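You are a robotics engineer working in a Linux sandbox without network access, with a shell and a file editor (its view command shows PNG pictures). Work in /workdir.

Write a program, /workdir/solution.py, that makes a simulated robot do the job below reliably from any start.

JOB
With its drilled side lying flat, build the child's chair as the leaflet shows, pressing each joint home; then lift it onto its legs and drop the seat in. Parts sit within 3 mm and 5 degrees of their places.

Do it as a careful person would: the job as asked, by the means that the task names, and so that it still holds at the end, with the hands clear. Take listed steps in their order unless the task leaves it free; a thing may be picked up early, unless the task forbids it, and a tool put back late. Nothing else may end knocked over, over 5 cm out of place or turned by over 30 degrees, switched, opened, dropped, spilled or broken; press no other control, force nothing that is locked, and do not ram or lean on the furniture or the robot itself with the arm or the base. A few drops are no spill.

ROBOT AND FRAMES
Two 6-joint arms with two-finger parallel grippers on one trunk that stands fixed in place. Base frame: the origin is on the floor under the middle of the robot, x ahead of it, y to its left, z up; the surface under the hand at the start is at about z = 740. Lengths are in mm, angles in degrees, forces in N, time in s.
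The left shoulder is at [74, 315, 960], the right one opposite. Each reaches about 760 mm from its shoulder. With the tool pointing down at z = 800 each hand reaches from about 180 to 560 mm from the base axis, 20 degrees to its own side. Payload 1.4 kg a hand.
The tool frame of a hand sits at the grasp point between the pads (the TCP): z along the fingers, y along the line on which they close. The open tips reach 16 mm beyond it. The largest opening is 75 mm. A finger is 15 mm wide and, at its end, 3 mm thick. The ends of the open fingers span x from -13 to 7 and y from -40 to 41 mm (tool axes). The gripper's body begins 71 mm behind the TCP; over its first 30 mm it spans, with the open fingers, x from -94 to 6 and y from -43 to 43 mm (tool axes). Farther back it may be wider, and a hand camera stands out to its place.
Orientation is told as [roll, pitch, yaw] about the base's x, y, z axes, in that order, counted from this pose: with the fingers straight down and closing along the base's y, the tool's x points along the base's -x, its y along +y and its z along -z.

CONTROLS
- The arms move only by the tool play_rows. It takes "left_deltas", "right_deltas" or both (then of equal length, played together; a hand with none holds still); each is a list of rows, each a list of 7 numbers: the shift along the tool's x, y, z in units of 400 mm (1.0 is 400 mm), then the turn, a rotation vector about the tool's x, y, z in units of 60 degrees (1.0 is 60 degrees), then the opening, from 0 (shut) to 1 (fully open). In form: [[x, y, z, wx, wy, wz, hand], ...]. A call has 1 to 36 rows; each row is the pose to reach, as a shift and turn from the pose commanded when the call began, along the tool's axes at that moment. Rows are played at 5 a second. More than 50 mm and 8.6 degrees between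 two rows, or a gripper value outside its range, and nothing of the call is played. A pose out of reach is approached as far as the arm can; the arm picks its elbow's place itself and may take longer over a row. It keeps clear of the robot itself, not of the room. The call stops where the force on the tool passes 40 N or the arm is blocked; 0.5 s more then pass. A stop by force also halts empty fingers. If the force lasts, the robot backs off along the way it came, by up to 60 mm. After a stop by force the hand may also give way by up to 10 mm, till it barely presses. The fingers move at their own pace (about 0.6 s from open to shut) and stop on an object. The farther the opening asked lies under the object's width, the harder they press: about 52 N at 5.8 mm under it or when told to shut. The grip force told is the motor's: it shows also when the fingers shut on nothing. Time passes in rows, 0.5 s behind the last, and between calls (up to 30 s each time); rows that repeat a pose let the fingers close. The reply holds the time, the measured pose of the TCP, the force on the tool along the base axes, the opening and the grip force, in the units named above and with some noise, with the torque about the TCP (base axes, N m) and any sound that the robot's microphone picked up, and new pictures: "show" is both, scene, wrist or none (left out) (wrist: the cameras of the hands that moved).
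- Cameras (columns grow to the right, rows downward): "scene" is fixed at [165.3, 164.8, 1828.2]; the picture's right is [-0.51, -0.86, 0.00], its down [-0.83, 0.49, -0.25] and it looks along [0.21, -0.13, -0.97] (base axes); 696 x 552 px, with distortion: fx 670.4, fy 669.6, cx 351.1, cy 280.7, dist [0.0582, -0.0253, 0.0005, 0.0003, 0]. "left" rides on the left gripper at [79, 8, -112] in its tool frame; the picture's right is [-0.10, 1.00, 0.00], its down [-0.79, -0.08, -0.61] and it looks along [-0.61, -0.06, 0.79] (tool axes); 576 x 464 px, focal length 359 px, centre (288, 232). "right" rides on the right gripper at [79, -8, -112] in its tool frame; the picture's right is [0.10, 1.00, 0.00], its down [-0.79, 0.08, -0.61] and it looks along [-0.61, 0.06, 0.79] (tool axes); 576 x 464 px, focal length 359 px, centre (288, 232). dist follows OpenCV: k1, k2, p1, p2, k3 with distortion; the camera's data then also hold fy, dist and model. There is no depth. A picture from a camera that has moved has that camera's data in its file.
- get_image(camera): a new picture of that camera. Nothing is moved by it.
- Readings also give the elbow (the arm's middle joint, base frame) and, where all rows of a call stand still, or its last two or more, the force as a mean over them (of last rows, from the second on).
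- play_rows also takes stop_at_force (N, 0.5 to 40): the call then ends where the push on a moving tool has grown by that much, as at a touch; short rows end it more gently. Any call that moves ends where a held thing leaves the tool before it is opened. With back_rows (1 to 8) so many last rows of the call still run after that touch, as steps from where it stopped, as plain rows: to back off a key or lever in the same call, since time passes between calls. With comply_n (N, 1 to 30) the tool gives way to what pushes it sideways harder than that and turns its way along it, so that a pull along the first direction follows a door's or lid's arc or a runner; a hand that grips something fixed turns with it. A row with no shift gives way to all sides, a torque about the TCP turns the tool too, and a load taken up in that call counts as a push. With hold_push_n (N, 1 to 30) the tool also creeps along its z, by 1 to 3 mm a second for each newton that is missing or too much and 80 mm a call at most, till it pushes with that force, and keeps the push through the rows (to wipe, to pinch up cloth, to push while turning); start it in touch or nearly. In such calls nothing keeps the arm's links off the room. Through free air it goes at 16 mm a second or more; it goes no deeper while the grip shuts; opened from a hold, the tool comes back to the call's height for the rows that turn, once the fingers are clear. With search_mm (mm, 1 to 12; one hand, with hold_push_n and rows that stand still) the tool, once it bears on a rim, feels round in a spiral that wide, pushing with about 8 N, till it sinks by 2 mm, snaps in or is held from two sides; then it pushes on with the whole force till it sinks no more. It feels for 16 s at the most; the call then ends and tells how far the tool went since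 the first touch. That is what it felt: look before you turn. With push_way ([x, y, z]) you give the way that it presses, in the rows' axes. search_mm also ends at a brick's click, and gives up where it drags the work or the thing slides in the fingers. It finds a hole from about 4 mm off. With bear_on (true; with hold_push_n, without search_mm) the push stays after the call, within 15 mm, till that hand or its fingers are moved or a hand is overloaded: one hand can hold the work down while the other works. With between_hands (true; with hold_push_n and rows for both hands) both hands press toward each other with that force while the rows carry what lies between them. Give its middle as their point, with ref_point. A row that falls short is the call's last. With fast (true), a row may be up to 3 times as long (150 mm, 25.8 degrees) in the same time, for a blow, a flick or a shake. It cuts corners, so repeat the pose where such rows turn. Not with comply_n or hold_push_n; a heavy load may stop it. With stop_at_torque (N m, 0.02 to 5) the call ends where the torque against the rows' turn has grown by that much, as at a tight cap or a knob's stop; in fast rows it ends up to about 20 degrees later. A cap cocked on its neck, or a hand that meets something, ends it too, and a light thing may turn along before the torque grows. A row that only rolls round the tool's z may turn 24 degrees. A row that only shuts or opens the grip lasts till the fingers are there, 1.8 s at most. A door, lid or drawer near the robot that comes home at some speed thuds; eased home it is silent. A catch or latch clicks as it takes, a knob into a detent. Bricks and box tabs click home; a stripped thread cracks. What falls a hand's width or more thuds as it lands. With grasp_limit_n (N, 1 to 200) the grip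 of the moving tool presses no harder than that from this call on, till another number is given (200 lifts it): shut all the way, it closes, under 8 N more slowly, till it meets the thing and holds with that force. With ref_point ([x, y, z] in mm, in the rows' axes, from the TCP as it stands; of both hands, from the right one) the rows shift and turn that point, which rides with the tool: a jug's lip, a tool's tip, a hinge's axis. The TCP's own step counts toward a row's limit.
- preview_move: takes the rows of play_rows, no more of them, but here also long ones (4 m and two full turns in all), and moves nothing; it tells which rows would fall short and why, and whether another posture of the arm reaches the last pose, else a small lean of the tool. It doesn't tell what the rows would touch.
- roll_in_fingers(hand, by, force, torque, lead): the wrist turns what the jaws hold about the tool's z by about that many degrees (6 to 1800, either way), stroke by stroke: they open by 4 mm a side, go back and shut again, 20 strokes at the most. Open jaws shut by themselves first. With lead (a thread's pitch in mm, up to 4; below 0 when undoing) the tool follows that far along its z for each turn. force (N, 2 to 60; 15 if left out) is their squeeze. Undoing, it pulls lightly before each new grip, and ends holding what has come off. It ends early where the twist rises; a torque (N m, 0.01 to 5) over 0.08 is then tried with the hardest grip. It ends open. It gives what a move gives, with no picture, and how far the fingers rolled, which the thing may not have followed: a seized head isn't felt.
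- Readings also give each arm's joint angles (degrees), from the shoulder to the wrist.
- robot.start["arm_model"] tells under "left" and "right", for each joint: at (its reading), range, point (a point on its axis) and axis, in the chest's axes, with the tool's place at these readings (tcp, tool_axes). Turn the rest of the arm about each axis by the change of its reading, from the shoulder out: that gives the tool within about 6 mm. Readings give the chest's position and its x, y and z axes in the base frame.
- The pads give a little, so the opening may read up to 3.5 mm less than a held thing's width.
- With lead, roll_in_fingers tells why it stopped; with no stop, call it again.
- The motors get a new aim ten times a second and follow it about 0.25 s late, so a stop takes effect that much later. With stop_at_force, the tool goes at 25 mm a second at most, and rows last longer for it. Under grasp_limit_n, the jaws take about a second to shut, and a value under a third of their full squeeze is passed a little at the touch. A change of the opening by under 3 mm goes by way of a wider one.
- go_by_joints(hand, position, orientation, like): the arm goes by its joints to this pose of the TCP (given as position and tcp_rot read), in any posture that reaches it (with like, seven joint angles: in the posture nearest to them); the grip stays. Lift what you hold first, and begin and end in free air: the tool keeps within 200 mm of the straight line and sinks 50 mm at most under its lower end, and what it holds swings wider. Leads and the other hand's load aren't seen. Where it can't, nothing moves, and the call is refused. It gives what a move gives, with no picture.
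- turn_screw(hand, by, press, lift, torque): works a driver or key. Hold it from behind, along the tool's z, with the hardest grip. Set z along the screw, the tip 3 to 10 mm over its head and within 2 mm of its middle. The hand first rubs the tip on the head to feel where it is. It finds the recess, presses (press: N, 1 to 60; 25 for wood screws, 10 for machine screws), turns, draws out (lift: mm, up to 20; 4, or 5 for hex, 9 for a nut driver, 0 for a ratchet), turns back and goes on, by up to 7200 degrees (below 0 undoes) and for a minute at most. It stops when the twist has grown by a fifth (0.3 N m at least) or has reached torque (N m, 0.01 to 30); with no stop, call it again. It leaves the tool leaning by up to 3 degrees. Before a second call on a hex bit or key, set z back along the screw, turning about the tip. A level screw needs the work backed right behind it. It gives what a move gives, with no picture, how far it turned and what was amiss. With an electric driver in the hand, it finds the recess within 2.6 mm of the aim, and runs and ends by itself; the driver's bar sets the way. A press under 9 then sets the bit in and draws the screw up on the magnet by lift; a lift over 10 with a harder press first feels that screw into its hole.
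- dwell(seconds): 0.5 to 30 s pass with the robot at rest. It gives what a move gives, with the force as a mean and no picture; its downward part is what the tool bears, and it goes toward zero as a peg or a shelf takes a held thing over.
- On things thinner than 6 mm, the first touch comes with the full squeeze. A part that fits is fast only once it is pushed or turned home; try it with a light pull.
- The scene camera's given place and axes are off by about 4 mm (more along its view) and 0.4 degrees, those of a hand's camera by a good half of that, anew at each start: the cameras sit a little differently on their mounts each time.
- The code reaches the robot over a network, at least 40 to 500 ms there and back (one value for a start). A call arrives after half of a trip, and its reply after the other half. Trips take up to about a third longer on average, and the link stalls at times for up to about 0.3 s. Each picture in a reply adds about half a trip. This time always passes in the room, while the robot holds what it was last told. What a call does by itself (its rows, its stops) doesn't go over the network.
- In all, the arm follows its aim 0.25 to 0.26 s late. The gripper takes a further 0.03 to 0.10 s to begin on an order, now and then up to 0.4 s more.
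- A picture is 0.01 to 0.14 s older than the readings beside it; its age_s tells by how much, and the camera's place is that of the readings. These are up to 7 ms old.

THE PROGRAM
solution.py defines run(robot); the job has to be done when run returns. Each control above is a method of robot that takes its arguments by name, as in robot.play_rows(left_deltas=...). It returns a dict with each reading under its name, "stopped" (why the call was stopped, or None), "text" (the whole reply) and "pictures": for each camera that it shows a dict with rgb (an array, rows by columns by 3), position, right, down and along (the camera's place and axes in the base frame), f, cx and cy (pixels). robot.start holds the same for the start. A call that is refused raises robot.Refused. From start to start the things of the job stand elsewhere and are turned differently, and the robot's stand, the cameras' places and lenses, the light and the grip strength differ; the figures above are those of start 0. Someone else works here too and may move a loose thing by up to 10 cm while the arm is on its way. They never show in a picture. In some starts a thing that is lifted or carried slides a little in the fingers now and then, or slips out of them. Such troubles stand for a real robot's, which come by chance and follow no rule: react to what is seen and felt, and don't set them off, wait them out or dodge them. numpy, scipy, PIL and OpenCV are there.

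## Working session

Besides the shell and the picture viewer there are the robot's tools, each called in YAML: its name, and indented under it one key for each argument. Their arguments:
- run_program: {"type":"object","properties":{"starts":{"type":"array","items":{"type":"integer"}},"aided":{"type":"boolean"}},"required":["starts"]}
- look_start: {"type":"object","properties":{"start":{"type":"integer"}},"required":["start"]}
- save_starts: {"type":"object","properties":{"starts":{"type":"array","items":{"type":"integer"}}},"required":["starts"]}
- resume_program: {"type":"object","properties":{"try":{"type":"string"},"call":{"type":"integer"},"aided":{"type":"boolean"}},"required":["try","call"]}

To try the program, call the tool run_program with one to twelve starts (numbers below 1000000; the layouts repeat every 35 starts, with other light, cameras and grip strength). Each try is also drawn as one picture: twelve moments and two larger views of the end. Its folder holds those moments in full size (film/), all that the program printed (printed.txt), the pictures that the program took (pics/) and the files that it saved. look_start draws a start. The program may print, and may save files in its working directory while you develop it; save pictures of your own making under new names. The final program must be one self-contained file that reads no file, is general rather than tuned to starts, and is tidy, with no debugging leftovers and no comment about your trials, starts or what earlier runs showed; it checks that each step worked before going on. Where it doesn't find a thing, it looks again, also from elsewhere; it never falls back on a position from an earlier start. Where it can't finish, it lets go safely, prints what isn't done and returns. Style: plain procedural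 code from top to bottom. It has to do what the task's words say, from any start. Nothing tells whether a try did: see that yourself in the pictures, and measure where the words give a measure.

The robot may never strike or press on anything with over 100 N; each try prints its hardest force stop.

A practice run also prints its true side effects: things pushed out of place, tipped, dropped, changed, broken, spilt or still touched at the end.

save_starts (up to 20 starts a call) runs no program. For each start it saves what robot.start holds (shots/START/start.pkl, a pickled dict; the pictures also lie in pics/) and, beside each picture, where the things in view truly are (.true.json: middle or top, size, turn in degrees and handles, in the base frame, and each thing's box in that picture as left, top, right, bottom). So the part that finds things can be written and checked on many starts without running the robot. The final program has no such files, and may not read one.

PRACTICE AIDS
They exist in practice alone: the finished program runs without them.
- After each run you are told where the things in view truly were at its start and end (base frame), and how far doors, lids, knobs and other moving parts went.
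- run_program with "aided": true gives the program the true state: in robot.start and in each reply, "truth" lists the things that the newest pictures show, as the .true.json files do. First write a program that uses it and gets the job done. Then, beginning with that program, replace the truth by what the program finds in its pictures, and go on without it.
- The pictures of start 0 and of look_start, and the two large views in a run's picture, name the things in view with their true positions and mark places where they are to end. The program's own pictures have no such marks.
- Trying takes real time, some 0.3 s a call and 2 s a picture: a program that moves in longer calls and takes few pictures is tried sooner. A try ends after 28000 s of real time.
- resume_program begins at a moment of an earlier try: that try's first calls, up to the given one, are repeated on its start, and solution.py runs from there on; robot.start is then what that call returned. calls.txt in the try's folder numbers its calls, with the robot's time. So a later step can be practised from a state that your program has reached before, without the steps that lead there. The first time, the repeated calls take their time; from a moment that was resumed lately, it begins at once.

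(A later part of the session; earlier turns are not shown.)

```bash
cd /workdir && cat src/c_belief.py src/d_zfind.py
```

```text
# ---------------------------------------------------------------- what is known

THINGS = {}
ARMS = {}
LENSES = {}
BELIEF = {"mean": np.zeros(0), "cov": np.zeros((0, 0))}
NO_BURDEN = (np.zeros(3), 0.0)
WOBBLE = np.array([0.06, 0.04, 0.05, 0.12, 0.1, 0.1]) * DEG


def spread(mm, degrees):
    return np.r_[np.broadcast_to(mm, 3), np.broadcast_to(degrees, 3) * DEG]


def lying(mm, degrees):
    return spread((mm, mm, 0.1), (0.03, 0.03, degrees))


def add_unknowns(sigma):
    n = len(BELIEF["mean"])
    BELIEF["mean"] = np.pad(BELIEF["mean"], (0, len(sigma)))
    BELIEF["cov"] = np.pad(BELIEF["cov"], (0, len(sigma)))
    BELIEF["cov"][n:, n:] = np.diag(np.square(sigma))
    return slice(n, n + len(sigma))


def true_joints(hand, q, slack=0.0):
    return q + error_terms(hand, q, slack) @ BELIEF["mean"][ARMS[hand]["at"]]


def where(name):
    """The pose in the base frame of a thing, a hand or a camera."""
    if name is None:
        return np.eye(4)
    if name in ARMS:
        arm = ARMS[name]
        return where(name + " base") @ forward(name, arm["q"] + arm["terms"] @ BELIEF["mean"][arm["at"]])
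    thing = THINGS[name]
    return where(thing["parent"]) @ thing["T"] @ twist(BELIEF["mean"][thing["at"]])


def sensitivity(name):
    """How a pose moves, about the base's origin, with each unknown."""
    if name is None:
        return np.zeros((6, len(BELIEF["mean"])))
    if name in ARMS:
        arm = ARMS[name]
        J = sensitivity(name + " base")
        frames = chain(name, arm["q"] + arm["terms"] @ BELIEF["mean"][arm["at"]])
        J[:, arm["at"]] += adjoint(where(name + " base")) @ screws(frames) @ arm["terms"]
        return J
    J = sensitivity(THINGS[name]["parent"])
    J[:, THINGS[name]["at"]] += adjoint(where(name))
    return J


def loosen(name, sigma, frame=None):
    """Allows for an unknown motion of a thing, along and about the axes of a frame."""
    T, at = where(name), THINGS[name]["at"]
    A = adjoint(inv(T) @ (shift(*T[:3, 3]) if frame is None else frame)) * sigma
    BELIEF["cov"][at, at] += A @ A.T


def put(name, T, sigma, parent=None, solids=()):
    """Enters a thing at a pose relative to its parent, forgetting where it was."""
    if name not in THINGS:
        THINGS[name] = {"at": add_unknowns(np.zeros(6)), "solids": solids}
    at = THINGS[name]["at"]
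    THINGS[name].update(T=T, parent=parent, lost=False, suspect=False)
    BELIEF["mean"][at] = BELIEF["cov"][at] = BELIEF["cov"][:, at] = 0
    loosen(name, sigma)


def attach(name, parent):
    """From now on the thing moves with this parent."""
    T, thing = where(name), THINGS[name]
    A = adjoint(inv(T)) @ (sensitivity(name) - sensitivity(parent))
    BELIEF["cov"][thing["at"]] = A @ BELIEF["cov"]
    BELIEF["cov"][:, thing["at"]] = BELIEF["cov"] @ A.T
    thing.update(T=inv(where(parent)) @ T, parent=parent)


def relabel(name, S):
    """Turns the frame of a symmetric thing within the thing."""
    A, at = adjoint(inv(S)), THINGS[name]["at"]
    BELIEF["cov"][at] = A @ BELIEF["cov"][at]
    BELIEF["cov"][:, at] = BELIEF["cov"][:, at] @ A.T
    THINGS[name]["T"] = THINGS[name]["T"] @ S


def doubt(name, other, point):
    """The standard deviations of a point of one thing relative to another, along the base's axes."""
    J = (adjoint(shift(*-point)) @ (sensitivity(name) - sensitivity(other)))[:3]
    return np.sqrt(np.abs(np.diag(J @ BELIEF["cov"] @ J.T)))


def rides_on(name, carrier):
    while name in THINGS and name != carrier:
        name = THINGS[name]["parent"]
    return name == carrier


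def is_dowel(name):
    return THINGS[name]["solids"] is DOWEL


def bodies():
    return [name for name, thing in THINGS.items() if thing["solids"] and not thing["lost"]]


def parts_known():
    return [name for name in bodies() if THINGS[name]["solids"][0]["colour"] != OTHER]


def arm_shapes(hand, q, gap):
    """The (pose, solids) pairs of an arm at these true joint angles; the gripper's body comes first."""
    base = where(hand + " base")
    frames = [base @ T for T in chain(hand, q)]
    return [(frames[k], LINKS[k]) for k in (6, 3, 2, 1)] + fingers(frames[6], gap)


def present_arm(hand):
    arm = ARMS[hand]
    return arm_shapes(hand, arm["q"] + arm["terms"] @ BELIEF["mean"][arm["at"]], arm["gap"])


def joints_for(hand, T):
    """The joint readings at which the tool truly has this pose."""
    q = inverse(hand, inv(where(hand + " base")) @ T)
    return 2 * q - true_joints(hand, q)


def read_pose(reply, hand):
    R = Rotation.from_euler("xyz", reply[hand + "_tcp_rot"], degrees=True).as_matrix()
    return pose(R @ rot(1, np.pi), reply[hand + "_position"])


def take_readings(reply):
    for hand, arm in ARMS.items():
        q = inverse(hand, read_pose(reply, hand))
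        moved = q - arm["q"]
        keep = np.exp(-np.abs(moved).max() / (15 * DEG)) * (0.8 if np.abs(moved).max() > 0.3 * DEG else 0.97)
        last = slice(arm["at"].stop - 6, arm["at"].stop)
        BELIEF["mean"][last] *= keep
        BELIEF["cov"][last] *= keep
        BELIEF["cov"][:, last] *= keep
        BELIEF["cov"][last, last] += np.diag(WOBBLE ** 2) * (1 - keep ** 2)
        slack = np.clip(arm["slack"] - moved / (0.13 * DEG), -1, 1)
        arm.update(q=q, slack=slack, terms=error_terms(hand, q, slack), gap=reply[hand + "_finger_gap"],
                   force=np.array(reply.get(hand + "_mean force", reply[hand + "_force"])))


def begin_belief(start):
    scene = start["pictures"]["scene"]
    axes = Rotation.from_matrix(np.transpose([scene["right"], scene["down"], scene["along"]])).as_matrix()
    put("scene camera", pose(axes, scene["position"]), spread(5, 0.4))
    put("trunk", np.eye(4), np.zeros(6), solids=TRUNK)
    for hand in SIDE:
        q = inverse(hand, read_pose(start, hand))
        sigma = np.r_[1, 1, 1, 2.5, 2.5, 2.5, 0, 0.06, 0.06, 0.4, 0.4, 0.4, [0.08] * 6, [0.25] * 6] * DEG
        at = add_unknowns(np.r_[sigma, WOBBLE])
        BELIEF["mean"][at][12:18] = np.array([0.13, 0, 0, 0.1, 0.05, 0.05]) * DEG
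        ARMS[hand] = {"at": at, "q": q, "aim": q, "slack": np.zeros(6), "bias": np.zeros(6), "opening": 75.0,
                      "holds": None, "adrift": False, "burden": NO_BURDEN}
        put(hand + " base", np.eye(4), np.zeros(6))
        loosen(hand + " base", spread(6, (0.5, 0.5, 0.1)), shift(*shoulder(hand)))
    take_readings(start)
    for hand in SIDE:
        put(hand + " camera", camera_mount(hand), spread(2.3, 0.15), hand)
    for camera in ("scene", "left", "right"):
        LENSES[camera] = {"at": add_unknowns([0.002, 0.4, 0.3]), "mat": None}


# ---------------------------------------------------------------- finding things

GRID = np.stack(np.meshgrid(np.arange(100, 1000, 2.0), np.arange(-760, 660, 2.0), indexing="ij"), -1)


def silhouette(view, shapes):
    """Which pixels of a view the shapes cover."""
    image = np.zeros(view["rgb"].shape[:2], np.uint8)
    back = inv(view["T"])
    for T, solids in shapes:
        for s in solids:
            X = apply(back @ T, s["corners"])
            if (np.abs(X[:, :2]).max(1) > 1.1 * X[:, 2]).any():
                X = apply(back @ T, s["points"])
                X = X[np.abs(X[:, :2]).max(1) < 1.1 * X[:, 2]]
            if len(X):
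                cv2.fillConvexPoly(image, cv2.convexHull(np.round(project(view, X) * 16).astype(np.int32)), 1, shift=4)
    return image


def grown(mask, cells):
    return cv2.dilate(mask.astype(np.uint8), np.ones((2 * cells + 1,) * 2)) > 0


def evidence(view, name, colour):
    """For each pixel: above 0 if it has this colour and no other thing explains it, below 0 on bare mat."""
    others = [(where(n), [s for s in THINGS[n]["solids"] if s["colour"] != OTHER and min(s["colour"], PALE) == colour])
              for n in bodies() if not rides_on(n, name)]
    bare = cv2.erode(1 - view["kinds"][..., 0], np.ones((3, 3)))
    return -2 * bare + view["kinds"][..., colour] * ~grown(silhouette(view, others), 2)


def slice_at(view, layer, height):
    """A picture layer carried onto a level plane, and where the view sees that plane."""
    seen, pixels = in_picture(view, apply(inv(view["T"]), np.dstack([GRID, np.full(GRID.shape[:2], height)])))
    return sample(layer, pixels), seen & (sample(view["hidden"].astype(np.uint8), pixels) == 0)


def footprint(shapes, size=GRID.shape[:2], origin=GRID[0, 0]):
    """The shapes from above, drawn on a grid of 2 mm."""
    image = np.zeros(size, np.uint8)
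    for T, solids in shapes:
        for s in solids:
            cells = (apply(T, s["corners"])[:, 1::-1] - origin[::-1]) / 2
            cv2.fillConvexPoly(image, cv2.convexHull(np.round(cells * 16).astype(np.int32)), 1, shift=4)
    return image > 0


def likely_poses(views, parts, rest, turn, allowed):
    """Scores and poses at which a thing may lie that rests in the pose rest, turned by up to turn."""
    corners = apply(rest, np.vstack([s["corners"] for solids, _ in parts for s in solids]))
    maps = []
    for _, layers in parts:
        values, seen = zip(*(slice_at(view, layer, corners[:, 2].max() - 3) for view, layer in zip(views, layers)))
        maps.append(((np.array(values) * seen).sum(0) / np.maximum(np.sum(seen, axis=0), 1)).astype(np.float32))
    half = int(np.linalg.norm(corners[:, :2], axis=1).max() / 2) + 6
    best, best_yaw = np.zeros(GRID.shape[:2], np.float32), np.zeros(GRID.shape[:2])
    for yaw in np.arange(0, turn, max(3 * DEG, 3 / half)):
        score = 0
        for (solids, _), values in zip(parts, maps):
            body = footprint([(pose(rot(2, yaw)) @ rest, solids)], (2 * half + 1,) * 2, np.full(2, -2.0 * half))
            rim = grown(body, 4) & ~body
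            kernel = (body / body.sum() - 0.4 * rim / rim.sum()) / len(parts)
            score = score + cv2.filter2D(values, -1, kernel.astype(np.float32)) * allowed
        best_yaw[score > best] = yaw
        best = np.maximum(best, score)
    poses, least = [], max(0.3, 0.7 * best.max())
    while best.max() > least and len(poses) < 5:
        cell = np.unravel_index(best.argmax(), best.shape)
        poses.append((best[cell], pose(rot(2, best_yaw[cell]), (*GRID[cell], 0)) @ rest))
        best[np.linalg.norm(GRID - GRID[cell], axis=2) < 30] = 0
        best[footprint([(poses[-1][1], solids) for solids, _ in parts])] = 0
    return poses


def covered(views, parts, T):
    """The evidence that a thing covers in the views, and how many pixels that is."""
    total = np.zeros(2)
    for solids, layers in parts:
        for view, layer in zip(views, layers):
            mask = silhouette(view, [(T, solids)]) & ~view["hidden"]
            total += np.array([cv2.mean(layer, mask)[0], 1]) * cv2.countNonZero(mask)
    return total


def best_fit(views, name, rests, turn, allowed, tilt=0):
    """The pose, out of those that the rests give, in which a thing explains the views best, or None."""
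    solids = [s for s in THINGS[name]["solids"] if s["colour"] != OTHER][:1 if name == "tray" else 4]
    parts = [([s for s in solids if min(s["colour"], PALE) == colour], [evidence(view, name, colour) for view in views])
             for colour in {min(s["colour"], PALE) for s in solids}]
    size = max(s["radius"] for s in solids)
    fits = []
    for rest in rests:
        for promise, T in likely_poses(views, parts, rest, turn, allowed):
            score = covered(views, parts, T)
            for step in np.geomspace(10, 1, 250 if tilt else 120):
                v = RANDOM.normal(size=6) * (1, 1, tilt, tilt / size, tilt / size, 1 / size) * step * RANDOM.integers(0, 2, 6)
                other = pose(twist(v)[:3, :3] @ T[:3, :3], T[:3, 3] + v[:3])
                score, T = max((score, T), (covered(views, parts, other), other), key=lambda pair: pair[0][0])
            note('    cand', name, T[:3, 3], heading(T) / DEG, promise, score[0], score[0] / (score[1] + 1))  #DEV
            if score[0] > (0.3, 0.6)[len(solids) > 1] * score[1] + 10:
                fits.append((promise * score[0] ** 2 / score[1], T))
    return max(fits, key=lambda fit: fit[0])[1] if fits else None


def best_slide(views, name, reach):
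    """The pose, slid and turned on the table, in which a tall assembly explains the views best."""
    T, marks = where(name), {DARK: [], PALE: []}
    pivot = apply(T, heft(name)[0])
    for S, solids in cargo(name):
        for s in solids:
            if s["colour"] in marks and solids is not DOWEL:
                marks[s["colour"]].extend(apply(T @ S, 0.15 * s["middle"] + 0.85 * s["points"][::11]) - pivot)
    layers = [(view, np.array(points), evidence(view, name, colour)) for view in views for colour, points in marks.items()]
    best = np.zeros((1, 3))
    for width, count in ((1, 20000), (0.1, 100), (0.03, 100)):
        moves = np.repeat(best, count, axis=0)
        moves += RANDOM.uniform(-width, width, moves.shape) * (reach, reach, reach / 250)
        turnings, score = Rotation.from_rotvec(moves * UP).as_matrix(), 0
        for view, points, layer in layers:
            moved = np.einsum("nij,mj->nmi", turnings, points) + (pivot + moves * (1 - UP))[:, None]
            seen, pixels = in_picture(view, apply(inv(view["T"]), moved))
            score += (sample(layer * ~view["hidden"], pixels) * seen).sum(1)
        best = moves[np.argsort(-score)[:30]]
    return pose(rot(2, best[0, 2]), pivot + best[0] * (1 - UP)) @ shift(*-pivot) @ T


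def merged_scene(replies):
    """One scene view out of those of several replies, with the arms left out where possible."""
    rgb = weight = 0
    for reply in replies:
        take_readings(reply)
        view = make_view("scene", reply["pictures"]["scene"])
        shown = ~view["hidden"][..., None] + np.float32(1e-4)
        rgb, weight = rgb + shown * view["rgb"], weight + shown
    return dict(view, hidden=weight[..., 0] < 1, **sorted_pixels("scene", rgb / weight))


def mat_map(views):
    """Where any of the views shows the bare mat."""
    mat = np.zeros(GRID.shape[:2], bool)
    for view in views:
        values, seen = slice_at(view, view["green"].astype(np.float32), TABLE)
        mat |= ~grown(~(seen & (values > 0.5)), 2)
    return grown(mat, 2)
```

```bash
cd /workdir && cat src/e_motion.py
```

```text
# ---------------------------------------------------------------- keeping clear

REST = {hand: np.array([60 * s, -25, 85, 70, 0, 0]) * DEG for hand, s in SIDE.items()}
LEVERS = np.array([550, 550, 450, 300, 250, 170])


def placed(shapes):
    """Solids with their poses and bounding boxes, ready for collision tests."""
    pairs = [(T, s) for T, solids in shapes for s in solids]
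    corners = [apply(T, s["corners"]) for T, s in pairs]
    return pairs, np.array([c.min(0) for c in corners]).reshape(-1, 3), np.array([c.max(0) for c in corners]).reshape(-1, 3)


def gap_between(these, those, enough):
    """The least distance between two sets of placed solids, if it is under enough."""
    least = enough
    boxes = np.maximum(these[1][:, None] - those[2], those[1] - these[2][:, None]).max(2)
    for i, j in np.argwhere(boxes < enough):
        if boxes[i, j] < least and least > 0:
            (A, a), (B, b) = these[0][i], those[0][j]
            for M, points, planes in ((inv(B) @ A, a["points"], b["planes"]), (inv(A) @ B, b["points"], a["planes"])):
                planes = planes @ M
                least = min(least, (planes[:, :3] @ points.T + planes[:, 3:]).max(0).min())
    return least


def obstacles(hand, ignore="", parked=False, more=()):
    """All that an arm has to keep clear of, with the other arm as it stands or as it is parked."""
    shapes = [(where(n), THINGS[n]["solids"]) for n in bodies() if not rides_on(n, ignore) and not rides_on(n, hand)]
    other = PARTNER[hand]
    return placed(shapes + list(more) + (arm_shapes(other, REST[other], 0) if parked else present_arm(other)))


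def cargo(carrier):
    """What rides on a hand or a part, the part included, in the carrier's frame."""
    back = inv(where(carrier))
    return [(back @ where(n), THINGS[n]["solids"]) for n in bodies() if rides_on(n, carrier)]


def clearance(hand, q, around, enough, load=(), opening=None):
    """How far the arm at these readings, with its load, stays from the obstacles and the table.
    The fingers and the load may come nearer than the rest, so they count as farther off."""
    wrist, tcp = ((T[:3, 3] - shoulder(hand)) @ rot(2, q[0]) for T in chain(hand, q)[5:])
    if leeway(q) < 0 or wrist[0] < 60 or np.linalg.norm(tcp) < 180:
        return -1.0
    shapes = arm_shapes(hand, true_joints(hand, q), ARMS[hand]["gap"] if opening is None else opening)
    carried = [(shapes[0][0] @ T, solids) for T, solids in load]
    least = gap_between(placed(carried), placed(shapes[1:4]), enough) if carried else enough
    if q[2] > 115 * DEG:
        least = gap_between(placed(shapes[:1]), placed(shapes[3:4]), least)
    for mine, grace in ((placed(shapes[:4]), 0), (placed(shapes[4:] + carried), 7)):
        least = grace + gap_between(mine, around, min(least - grace, mine[1][:, 2].min() - TABLE))
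        if least <= grace:
            return -1.0
    return least


def sag(hand, q, point, weight):
    """How far the soft joints give under a weight at a point of the tool's frame."""
    frames = chain(hand, q)
    return torques(frames, apply(frames[6], point), -UP * weight) / STIFFNESS


def overload(hand, q, point, weight):
    """Over 1 where a weight holds the tool so far below its aim that no call may end there."""
    if weight < 4:
        return 0
    return (apart(forward(hand, q), forward(hand, q - sag(hand, q, point, weight))) / MOST_LAG).max()


def wrench(hand, q, point, weight):
    """The torque, in N mm, with which a weight tries to turn between the pads."""
    return abs(np.cross(point, forward(hand, q)[2, :3])[1]) * weight if weight > 2 else 0


def sweep(a, b):
    """About how far the hand moves between two sets of joint angles."""
    return np.linalg.norm((b - a) * LEVERS, axis=-1)


def joint_line(a, b, step):
    return np.linspace(a, b, int(sweep(a, b) / step) + 2)


def connect(start, goal, free, hints, rounds):
    """Grows random trees of free joint angles from both ends till they meet. Gives the way, or None."""
    trees = [[[start]], [[goal]]]

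    def grow(tree, target):
        way = tree[np.argmin(sweep(np.array([way[-1] for way in tree]), target))]
        for q in joint_line(way[-1], target, 20)[1:]:
            if not free(q):
                return way, False
            way = way + [q]
            tree.append(way)
        return way, True

    for k in range(rounds):
        mine, other = trees[k % 2], trees[1 - k % 2]
        target = mine[RANDOM.integers(len(mine))][-1] + RANDOM.normal(size=6) * RANDOM.choice((25, 80, 200)) / LEVERS
        size = len(mine)
        way, _ = grow(mine, np.clip(hints[k] if k < len(hints) else target, LOW + DEG, HIGH - DEG))
        if len(mine) > size:
            back, met = grow(other, way[-1])
            if met:
                return (way + back[-2::-1])[::1 - 2 * (k % 2)]
    return None


def shortened(way, free):
    """The corners that are left of a way when all are cut that can be."""
    way = np.vstack([way[0]] + [joint_line(a, b, 21)[1:] for a, b in zip(way, way[1:])])
    corners = [0]
    while corners[-1] < len(way) - 1:
        i = corners[-1]
        leaps = np.unique(np.geomspace(1, len(way) - 1 - i, 9).round().astype(int))[::-1]
        corners.append(next(i + n for n in leaps if n == 1 or all(map(free, RANDOM.permutation(joint_line(way[i], way[i + n], 20))))))
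    return way[corners]


def find_way(hand, start, goal, around, load, burden, opening):
    """Joint angles to pass through, so that an arm and its load get to the goal without touching; or None."""
    ends = [(q, clearance(hand, q, around, 30, load, opening)) for q in (start, goal)]
    if ends[1][1] < 0:
        return None
    most_wrench = max(100, wrench(hand, start, *burden), wrench(hand, goal, *burden)) + 50

    def free(q):
        need = min([margin] + [room - 2 + margin / 200 * sweep(q, end) for end, room in ends])
        return (wrench(hand, q, *burden) < most_wrench and overload(hand, q, *burden) < 1.4
                and (need <= 0 or clearance(hand, q, around, max(need, 8), load, opening) >= need))

    hints = [inverse(hand, shift(0, 0, height) @ forward(hand, q)) for height in (50, 120, 220) for q in (start, goal)]
    for margin, rounds in ((28, 250), (20, 500), (14, 1500)):
        way = connect(start, goal, free, [goal, start] + hints + [REST[hand]] * 2, rounds)
        if way:
            ways = [shortened(way, free)]
            if len(ways[0]) > 2:
                ways.append(shortened(ways[0][::-1], free)[::-1])
            return list(min(ways, key=lambda way: (sweep(way[:-1], way[1:]) + 100).sum())[1:])
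    return None


def route(hand, goal):
    arm = ARMS[hand]
    way = find_way(hand, np.clip(arm["q"], LOW, HIGH), goal, obstacles(hand), cargo(hand), arm["burden"], max(arm["gap"], arm["opening"]))
    if way is None:
        raise Mishap(f"the {hand} arm finds no free way")
    return way


# ---------------------------------------------------------------- moving

TREMOR = np.array([0.35, 0.75, -0.8, 0.55, -0.5, 0.55]) * DEG
SETTLING_ROWS = 5
HEARD = {"snap": False, "pop": False}


def rows_along(hand, way, pace):
    """Joint aims along a way, at most pace mm apart at the tool, setting off and arriving gently."""
    fine = np.vstack([joint_line(a, b, 20) for a, b in zip(way, way[1:])])
    poses = [forward(hand, q) for q in fine]
    steps = [max(d, a / DEG * 5.8) for d, a in map(apart, poses, poses[1:])]
    gone = np.r_[0, np.cumsum(np.maximum(steps, np.abs(np.diff(fine, axis=0)).max(1) / DEG * 5))]
    n = int(gone[-1] / pace + min(2.5, gone[-1] / 8)) + 1
    speed = np.minimum(np.minimum(np.arange(n), np.arange(n)[::-1]) + 0.6, 2.5)
    return np.array([np.interp(np.cumsum(speed) / speed.sum() * gone[-1], gone, joint) for joint in fine.T]).T


def play(robot, aims, show="none", **options):
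    """Plays joint aims for one hand or both. Gives the last reply; its "short" tells whether it ended early."""
    for hand in aims:
        if ARMS[hand]["adrift"]:
            reset_aim(robot, hand)
    longest = max(len(rows) for rows in aims.values())
    for first in range(0, longest, 36):
        deltas = {}
        for hand, rows in aims.items():
            arm = ARMS[hand]
            part = [rows[min(k, len(rows) - 1)] for k in range(first, min(first + 36, longest))]
            back = inv(forward(hand, arm["aim"]))
            deltas[hand + "_deltas"] = [(untwist(back @ forward(hand, q)) / spread(400, 60)).tolist() + [arm["opening"] / 75]
                                        for q in part]
            arm["aim"] = part[-1]
        reply = robot.play_rows(show=show if first + 36 >= longest else "none", **deltas, **options)
        take_readings(reply)
        for sound in HEARD:
            HEARD[sound] |= sound in reply["text"]
        reply["short"] = bool(reply["stopped"]) or "out of reach" in reply["text"]
        if reply["short"]:
            for hand in aims:
                ARMS[hand].update(aim=ARMS[hand]["q"] - sag(hand, ARMS[hand]["q"], *ARMS[hand]["burden"]), adrift=True)
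            break
    return reply


def aim_at(hand, q):
    """The aim at which the joints come to rest at these readings, under the hand's burden."""
    return np.clip(q + ARMS[hand]["bias"] - sag(hand, q, *ARMS[hand]["burden"]), LOW + np.array([1, 1, -6, 1, 1, 1]) * DEG, HIGH - DEG)


def has_lost(hand):
    arm = ARMS[hand]
    return arm["holds"] and arm["gap"] < arm["width"] - 3


def feel_hold(hand):
    if has_lost(hand):
        raise Mishap(f"{ARMS[hand]['holds']} has slipped out of the fingers")


def reset_aim(robot, hand):
    """Rows count from the commanded pose, which a stop leaves uncertain; this commands it outright."""
    arm = ARMS[hand]
    T = forward(hand, arm["aim"])
    angles = Rotation.from_matrix(T[:3, :3] @ rot(1, -np.pi)).as_euler("xyz", degrees=True)
    with contextlib.suppress(robot.Refused):
        reply = robot.go_by_joints(hand=hand, position=T[:3, 3].tolist(), orientation=angles.tolist())
        take_readings(reply)
        arm["adrift"] = bool(reply["stopped"])


def in_calls(hand, rows):
    """Cuts aims into calls that end where the load does not overtax the arm, hurrying through where it does."""
    burden = ARMS[hand]["burden"]
    easy = np.array([k + 1 for k, q in enumerate(rows) if overload(hand, q + sag(hand, q, *burden), *burden) < 0.95] + [len(rows)])
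    first = 0
    while first < len(rows):
        last = max(easy[easy > first][0], max(easy[easy <= first + 36], default=0))
        places = np.linspace(first - 1, last - 1, min(last - first, 36) + 1)[1:]
        yield np.array([np.interp(places, np.arange(len(rows)), joint) for joint in np.transpose(rows)]).T
        first = last


def travel(robot, hand, goal, show="none"):
    for _ in range(3):
        way, rows = [ARMS[hand]["q"]] + route(hand, goal), [ARMS[hand]["aim"]]
        pace = 38 / (1 + ARMS[hand]["burden"][1] / 5) if ARMS[hand]["holds"] else 44
        for a, b in zip(way, way[1:]):
            rows.extend(rows_along(hand, rows[-1:] + [aim_at(hand, q) for q in joint_line(a, b, 80)[1:]], pace))
        calls = list(in_calls(hand, rows[1:] + rows[-1:] * SETTLING_ROWS * (show != "none")))
        for call in calls:
            reply = play(robot, {hand: call}, show if call is calls[-1] else "none")
            if reply["short"]:
                break
        else:
            return reply
        feel_hold(hand)
    raise Mishap(f"the {hand} arm is held up on its way")


def park(robot, hand):
    if np.abs(ARMS[hand]["q"] - REST[hand]).max() > 5 * DEG:
        travel(robot, hand, REST[hand])


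def straight(hand, T, pace):
    """Aims that take the tool straight to a pose, by about pace mm a row."""
    A = forward(hand, ARMS[hand]["aim"])
    v = untwist(inv(A) @ forward(hand, aim_at(hand, joints_for(hand, T))))
    n = int((np.linalg.norm(v[:3]) + 200 * np.linalg.norm(v[3:])) / pace) + 2
    return [inverse(hand, A @ twist(v * k / n)) for k in range(1, n + 1)]


def trembling(rows):
    """Adds a dying tremor, which works the joints loose from their friction."""
    sizes = [1.3] * len(rows) + [1.2, 1.1, 1.0, 0.8, 0]
    rows = rows + rows[-1:] * 5
    return [q + TREMOR * size * (-1) ** (len(rows) - k) for k, (q, size) in enumerate(zip(rows, sizes))]


def glide(robot, hand, T, show="none", pace=14):
    rows = straight(hand, T, pace)
    return play(robot, {hand: rows + rows[-1:] * (show != "none")}, show)


def ease(robot, hand, T, show="none", learn=0.0, pace=7):
    """Goes straight and exactly to a pose. In free air it may learn from how far off the joints end."""
    goal, learn = joints_for(hand, T), learn * min(1, 0.35 + ARMS[hand]["burden"][1] / 3)
    reply = play(robot, {hand: trembling(straight(hand, T, pace))}, show)
    if not reply["short"]:
        ARMS[hand]["bias"] = np.clip(ARMS[hand]["bias"] + learn * (goal - ARMS[hand]["q"]), -5 * DEG, 5 * DEG)
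    note('ease', hand, where(hand)[:3, 3] - T[:3, 3], (ARMS[hand]['q'] - goal) / DEG, 'bias', ARMS[hand]['bias'] / DEG, 'F', ARMS[hand]['force'])  #DEV
    return reply


def stir(robot, hand, T, point, radius):
    """Bears down lightly through a point of the load and feels round a pose in a widening spiral."""
    give = sag(hand, ARMS[hand]["q"], apply(inv(where(hand)), point), 1.8)
    poses = [shift(*rot(2, 0.8 * k)[:, 0] * radius * min(k / 22, (27 - k) / 5)) @ T for k in range(28)]
    play(robot, {hand: trembling(straight(hand, T, 7) + [aim_at(hand, joints_for(hand, P)) + give for P in poses])})


def set_jaws(robot, hand, opening):
    ARMS[hand]["opening"] = min(opening, 75)
    return play(robot, {hand: [ARMS[hand]["aim"]] * 2})


def press(robot, hand, point, force):
    """Presses straight down through a point that the hand or its load already touches, and lets up again."""
    arm = ARMS[hand]
    rest, give = arm["aim"], sag(hand, arm["q"], apply(inv(where(hand)), point), force)
    rows = list(rows_along(hand, [rest, rest + give / max(1, np.abs(give / MOST_GIVE).max())], 25))
    play(robot, {hand: rows + rows[-1:] * 5})
    felt = arm["force"][2]
    note('press', force, arm['force'], where(hand)[:3, 3])  #DEV
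    play(robot, {hand: rows_along(hand, [arm["aim"], rest], 30)})
    return felt
```

```bash
cd /workdir && cat src/f_look.py
```

```text
# ---------------------------------------------------------------- looking around

JOB = {"setbacks": 0}
SURVEY = (((15, -8, 98, 78, 0, 0), (-30, -20, 112, 80, 0, 0)), ((-20, -15, 105, 80, 0, 0), (-3, -20, 112, 80, 0, 0)),
          ((-50, 0, 90, 75, 0, 0), (-20, 12, 80, 80, 0, 70)), ((-35, 12, 80, 80, 0, 70), (-25, 12, 80, 80, 0, -70)),
          ((-15, 12, 80, 80, 0, -70), (20, -15, 105, 80, 0, 0)), ((60, -25, 85, 70, 0, 0), (45, 5, 85, 75, 0, 0)),
          ((100, -25, 85, 70, 0, 0), (-100, -25, 85, 70, 0, 0)), ((0, -40, 100, 80, 0, 0), (0, -40, 100, 80, 0, 0)))


def picture(robot, camera):
    return make_view(camera, robot.get_image(camera=camera)["pictures"][camera])


def view_in(reply, camera):
    return make_view(camera, reply["pictures"][camera])


def viewpoint(hand, points, distance, way):
    """Joint readings from which a hand's camera sees the points unhindered, looking about along way."""
    target, around, load = np.mean(points, axis=0), obstacles(hand), cargo(hand)
    shapes = [(where(n), THINGS[n]["solids"]) for n in bodies()] + present_arm(PARTNER[hand])
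    for count, stretch, margin in ((700, 1.45, 55), (1500, 1.6, 42), (3000, 1.7, 30)):
        options = []
        for _ in range(count):
            yaw, lean, roll = RANDOM.uniform((-70, -25, -110), (70, 80, 110)) * DEG
            T, far = tool_pose((0, 0, 0), bearing(hand, target) + yaw, lean, roll), distance * RANDOM.uniform(0.95, stretch) ** 2
            sight = T[:3, :3] @ rot(0, RANDOM.uniform(-1, 1) * (55 - margin) * DEG) @ (-0.34, 0, 0.94)
            T[:3, 3] = target - far * sight - T[:3, :3] @ THINGS[hand + " camera"]["T"][:3, 3]
            q = inverse(hand, T)
            if leeway(q) > 6 * DEG:
                cost = np.linalg.norm(sight - way) + np.log(far) + 0.08 * np.abs(q - ARMS[hand]["q"]).sum()
                options.append((cost, T, target - far * sight))
        for _, T, eye in sorted(options, key=lambda option: option[0]):
            q = joints_for(hand, T)
            if clearance(hand, q, around, margin, load) >= margin and (cast(shapes, eye, points - eye)[0] > 0.93).mean() > 0.6:
                return q
    return None


def downward(yaw, dip):
    return np.array([np.cos(yaw) * np.cos(dip), np.sin(yaw) * np.cos(dip), -np.sin(dip)])


def look_at(robot, hand, points, distance, swerve=0.0, dip=55 * DEG):
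    """Takes a hand's camera to where it sees the points. Gives the view, or None."""
    points = np.atleast_2d(points)
    q = viewpoint(hand, points, distance, downward(bearing(hand, points[0]) + swerve, dip))
    return None if q is None else view_in(travel(robot, hand, q, "wrist"), hand)


def discover(views, name, solids, rests, turn, allowed):
    """Enters a thing where the views show it, unless it is known already."""
    if name not in bodies():
        put(name, np.eye(4), np.zeros(6), solids=solids)
        T = best_fit(views, name, rests, turn, allowed)
        if T is None:
            THINGS[name]["lost"] = True
        else:
            put(name, T, lying(6, 1.5))
    return name in bodies()


def convex(mask):
    image = np.zeros(mask.shape, np.uint8)
    cv2.fillConvexPoly(image, cv2.convexHull(cv2.findNonZero(mask.astype(np.uint8))), 1)
    return image > 0


def calibrate(replies):
    """Learns from the wrist pictures of earlier replies, beginning with those that show the most."""
    shots = []
    for reply, hand in itertools.product(replies, SIDE):
        take_readings(reply)
        view = view_in(reply, hand)
        if THINGS[hand + " camera"].get("sighted", 0) < 3:
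            THINGS[hand + " camera"]["sighted"] = THINGS[hand + " camera"].get("sighted", 0) + sight_fingers(view)
        shots.append((outline(view, parts_known())["weight"].sum(), reply, view))
    for _, reply, view in sorted(shots, key=lambda shot: -shot[0]):
        take_readings(reply)
        track(view)
    take_readings(replies[-1])
    return [view for _, _, view in shots]


def plug_marks(views, name):
    """How pale a frame is at its holes: plugs show on the side that has none."""
    pale = []
    for view in views:
        seen, pixels = in_picture(view, apply(inv(view["T"]) @ where(name), np.c_[HOLES, np.full(6, 9)][None]))
        pale.extend(sample(view["kinds"], pixels)[seen & (sample(view["hidden"].astype(np.uint8), pixels) == 0), PALE])
    return np.mean(pale)


def enter_dowels(views):
    """The tray is nearly square: its dowels tell which way it lies."""
    def wood(T):
        masks = [silhouette(view, [(T @ shift(x, y, 25), DOWEL) for x, y in SOCKETS]) & ~view["hidden"] for view in views]
        return sum((view["kinds"][..., 3] * mask).sum() for view, mask in zip(views, masks)) / sum(m.sum() for m in masks)

    note('tray', [wood(where("tray") @ S) for S in turns(4)[:2]])  #DEV
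    put("tray", max((where("tray") @ S for S in turns(4)[:2]), key=wood), lying(3, 1))
    for k, (x, y) in enumerate(SOCKETS):
        put(f"dowel {k}", shift(x, y, 25), spread(0.3, 0.5), "tray", DOWEL)


def enter_room(mat):
    """Notes the table's near edge and fences off the wall behind it and all beyond the parts that is not bare mat."""
    parts = grown(footprint([(where(n), THINGS[n]["solids"]) for n in parts_known()]), 22)
    free = ~grown(~grown(mat | parts, 8), 8)
    JOB["table"], JOB["edge"] = convex(mat), GRID[np.argmax(mat.sum(1) > 40), 0, 0]
    first = np.searchsorted(GRID[:, 0, 0], JOB["edge"] + 150)
    ends = GRID[first + np.argmin(np.vstack([free[first:-1], np.zeros(free.shape[1], bool)]), axis=0), 0, 0]
    strips = [(ends[k:k + 10].min(), GRID[0, k, 1]) for k in range(0, len(ends), 10) if ends[k:k + 10].min() > JOB["edge"] + 160]
    runs = [np.array(list(run)).T for _, run in itertools.groupby(strips, lambda strip: (strip[0] // 30, strip[1] // 140))]
    wall = GRID[mat.sum(1) > 40, 0, 0][-1] - 10
    fence = [box((wall, wall + 300), 1200, (TABLE, 2000))]
    fence += [box((x.min(), wall), (y[0], y[-1] + 20), (TABLE, 1000)) for x, y in runs if x.min() < wall - 10]
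    used, foreign = GRID[0, parts.any(0), 1], GRID[0, ~free[first - 40:first + 80].all(0), 1]
    fence += [box((JOB["edge"], wall), y, (TABLE, TABLE + 70))
              for y in ((-900, max(foreign[foreign < used[0]], default=-760)), (min(foreign[foreign > used[-1]], default=660), 900))]
    put("room", np.eye(4), np.zeros(6), solids=fence)
    note('edge', JOB['edge'], [tuple(s['corners'][0, :2].astype(int).tolist()) for s in fence], fence[-2]['corners'][-1, 1])  #DEV


def digest(start, replies):
    """Finds all parts, and the errors of the arms, from the pictures of the survey."""
    views = [merged_scene([start] + replies)]
    for _ in range(2):
        table = convex(mat_map(views))
        for name, solids, height in (("seat", SEAT, 69), ("lower", FRAME, 9), ("upper", FRAME, 9)):
            discover(views, name, solids, [S @ shift(0, 0, TABLE + height) for S in turns(8)], np.pi / 4, table)
        if not parts_known():
            raise Mishap("no part of the chair is in sight")
        track(views[0])
        del views[1:]
        views += calibrate(replies)
        if len(parts_known()) == 3:
            break
    table = convex(mat_map(views))
    discover([v for v in views if v["camera"] != "right"], "tray", TRAY, [shift(0, 0, TABLE)], np.pi / 2, table)
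    for k in (4, 5, 0, 1, 2, 3):
        rest = pose(rot(1, np.pi / 2), (0, 0, TABLE + RAIL_WIDTHS[k] / 2))
        discover([v for v in views if v["camera"] != "left"], f"rail {k}", RAILS[RAIL_WIDTHS[k]], [rest], np.pi, table)
    return views


def survey(robot):
    """Looks at the table from several sides, and from further ones if something is missing."""
    begin_belief(robot.start)
    for offset in (0, 12, -12):
        replies = []
        for joints in SURVEY:
            rows = {hand: list(rows_along(hand, [ARMS[hand]["aim"], (q + offset * np.eye(6)[0]) * DEG], 44))
                    for hand, q in zip(SIDE, joints)}
            replies.append(play(robot, {hand: aims + aims[-1:] * SETTLING_ROWS for hand, aims in rows.items()}, "both"))
        _pk.dump((robot.start, replies), open('survey.pkl', 'wb'))  #DEV
        views = digest(robot.start, replies)
        missing = [name for name, thing in THINGS.items() if thing["lost"]]
        if not missing:
            break
    else:
        raise Mishap("not found: " + ", ".join(missing))
    conclude(views)


def conclude(views):
    note('plugs', plug_marks(views, "lower"), plug_marks(views, "upper"))  #DEV
    if plug_marks(views, "lower") > plug_marks(views, "upper"):
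        THINGS["lower"], THINGS["upper"] = THINGS["upper"], THINGS["lower"]
    for k in range(6):
        relabel(f"rail {k}", pose(rot(0, np.pi * (where(f"rail {k}")[0, 2] > 0))))
    enter_dowels([view for view in views if view["camera"] == "left"])
    enter_room(mat_map(views))
    put("seat stand", where("seat"), np.zeros(6), solids=SEAT_STAND)


def sees(view, name):
    """Whether a view shows a thing, a part fixed to it or the holder of a dowel about where it is expected."""
    shares = track(view)
    if is_dowel(name) and shares.get(THINGS[name]["parent"], 0) >= 0.5:
        return True
    return shares.get(name, max((share for part, share in shares.items() if rides_on(part, name)), default=0)) >= 0.5


def look_from_above(robot, point, distance, swerve=0.0):
    """A view of a point from the nearer hand that can have one."""
    for hand in sorted(SIDE, key=lambda hand: np.linalg.norm(point - shoulder(hand))):
        park(robot, PARTNER[hand])
        view = look_at(robot, hand, point + 20 * UP, distance, swerve, 65 * DEG)
        if view:
            return view
    return picture(robot, "scene")


def ways_to_lie(name):
    """The poses in which a thing may rest, how far it may be turned from these, and its symmetries."""
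    solids = THINGS[name]["solids"]
    if solids is DOWEL or name.startswith("rail"):
        rests = [pose(rot(1, np.pi / 2)) @ S for S in turns(4)[:2]] if name.startswith("rail") else [pose(rot(1, np.pi / 2)), np.eye(4)]
        return ([shift(0, 0, TABLE - apply(T, solids[0]["corners"])[:, 2].min()) @ T for T in rests], np.pi,
                [np.eye(4), pose(rot(0, np.pi))])
    if solids is TRAY:
        return [shift(0, 0, TABLE)], np.pi / 2, turns(4)
    return [S @ shift(0, 0, TABLE + (69 if solids is SEAT else 9)) for S in turns(8)], np.pi / 4, turns(1)


def find_again(robot, name, scene):
    """Looks for a loose thing, first about where it was, then all over the table."""
    last, (rests, turn, symmetries) = where(name), ways_to_lie(name)
    views, allowed = [scene], grown(JOB["table"], 20)
    for radius, swerve in ((160, 0), (300, 0.8), (1500, -0.8)):
        views.append(look_from_above(robot, last[:3, 3], 300, swerve))
        track(views[-1])
        if THINGS["upper"]["parent"] == name:
            T = best_slide(views, name, min(radius, 300))
        else:
            T = best_fit(views, name, rests, turn, allowed & (np.linalg.norm(GRID - last[:2, 3], axis=2) < radius))
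        if T is not None:
            put(name, min((T @ S for S in symmetries), key=lambda T: apart(T, last)[1]), lying(4, 2))
            found = sees(look_from_above(robot, T[:3, 3], 230, -swerve), name)
            note('found again', name, found, last[:3, 3], where(name)[:3, 3], truth(name))  #DEV
            if found:
                return
            allowed &= np.linalg.norm(GRID - T[:2, 3], axis=2) > 15
            THINGS[name]["lost"] = True


def review(robot):
    """Looks over the table with the arms out of the way, and finds what is no longer where it was."""
    for hand in SIDE:
        park(robot, hand)
    loose = [name for name in parts_known() if THINGS[name]["parent"] is None]
    for name in loose:
        loosen(name, lying(3, 1))
    scene = picture(robot, "scene")
    shares = track(scene)
    for name in loose:
        THINGS[name]["lost"] = THINGS[name]["suspect"] or shares.get(name, 1) < 0.5
    for name in sorted((name for name in THINGS if THINGS[name]["lost"]), key=lambda name: -THINGS[name]["solids"][0]["radius"]):
        find_again(robot, name, scene)
```

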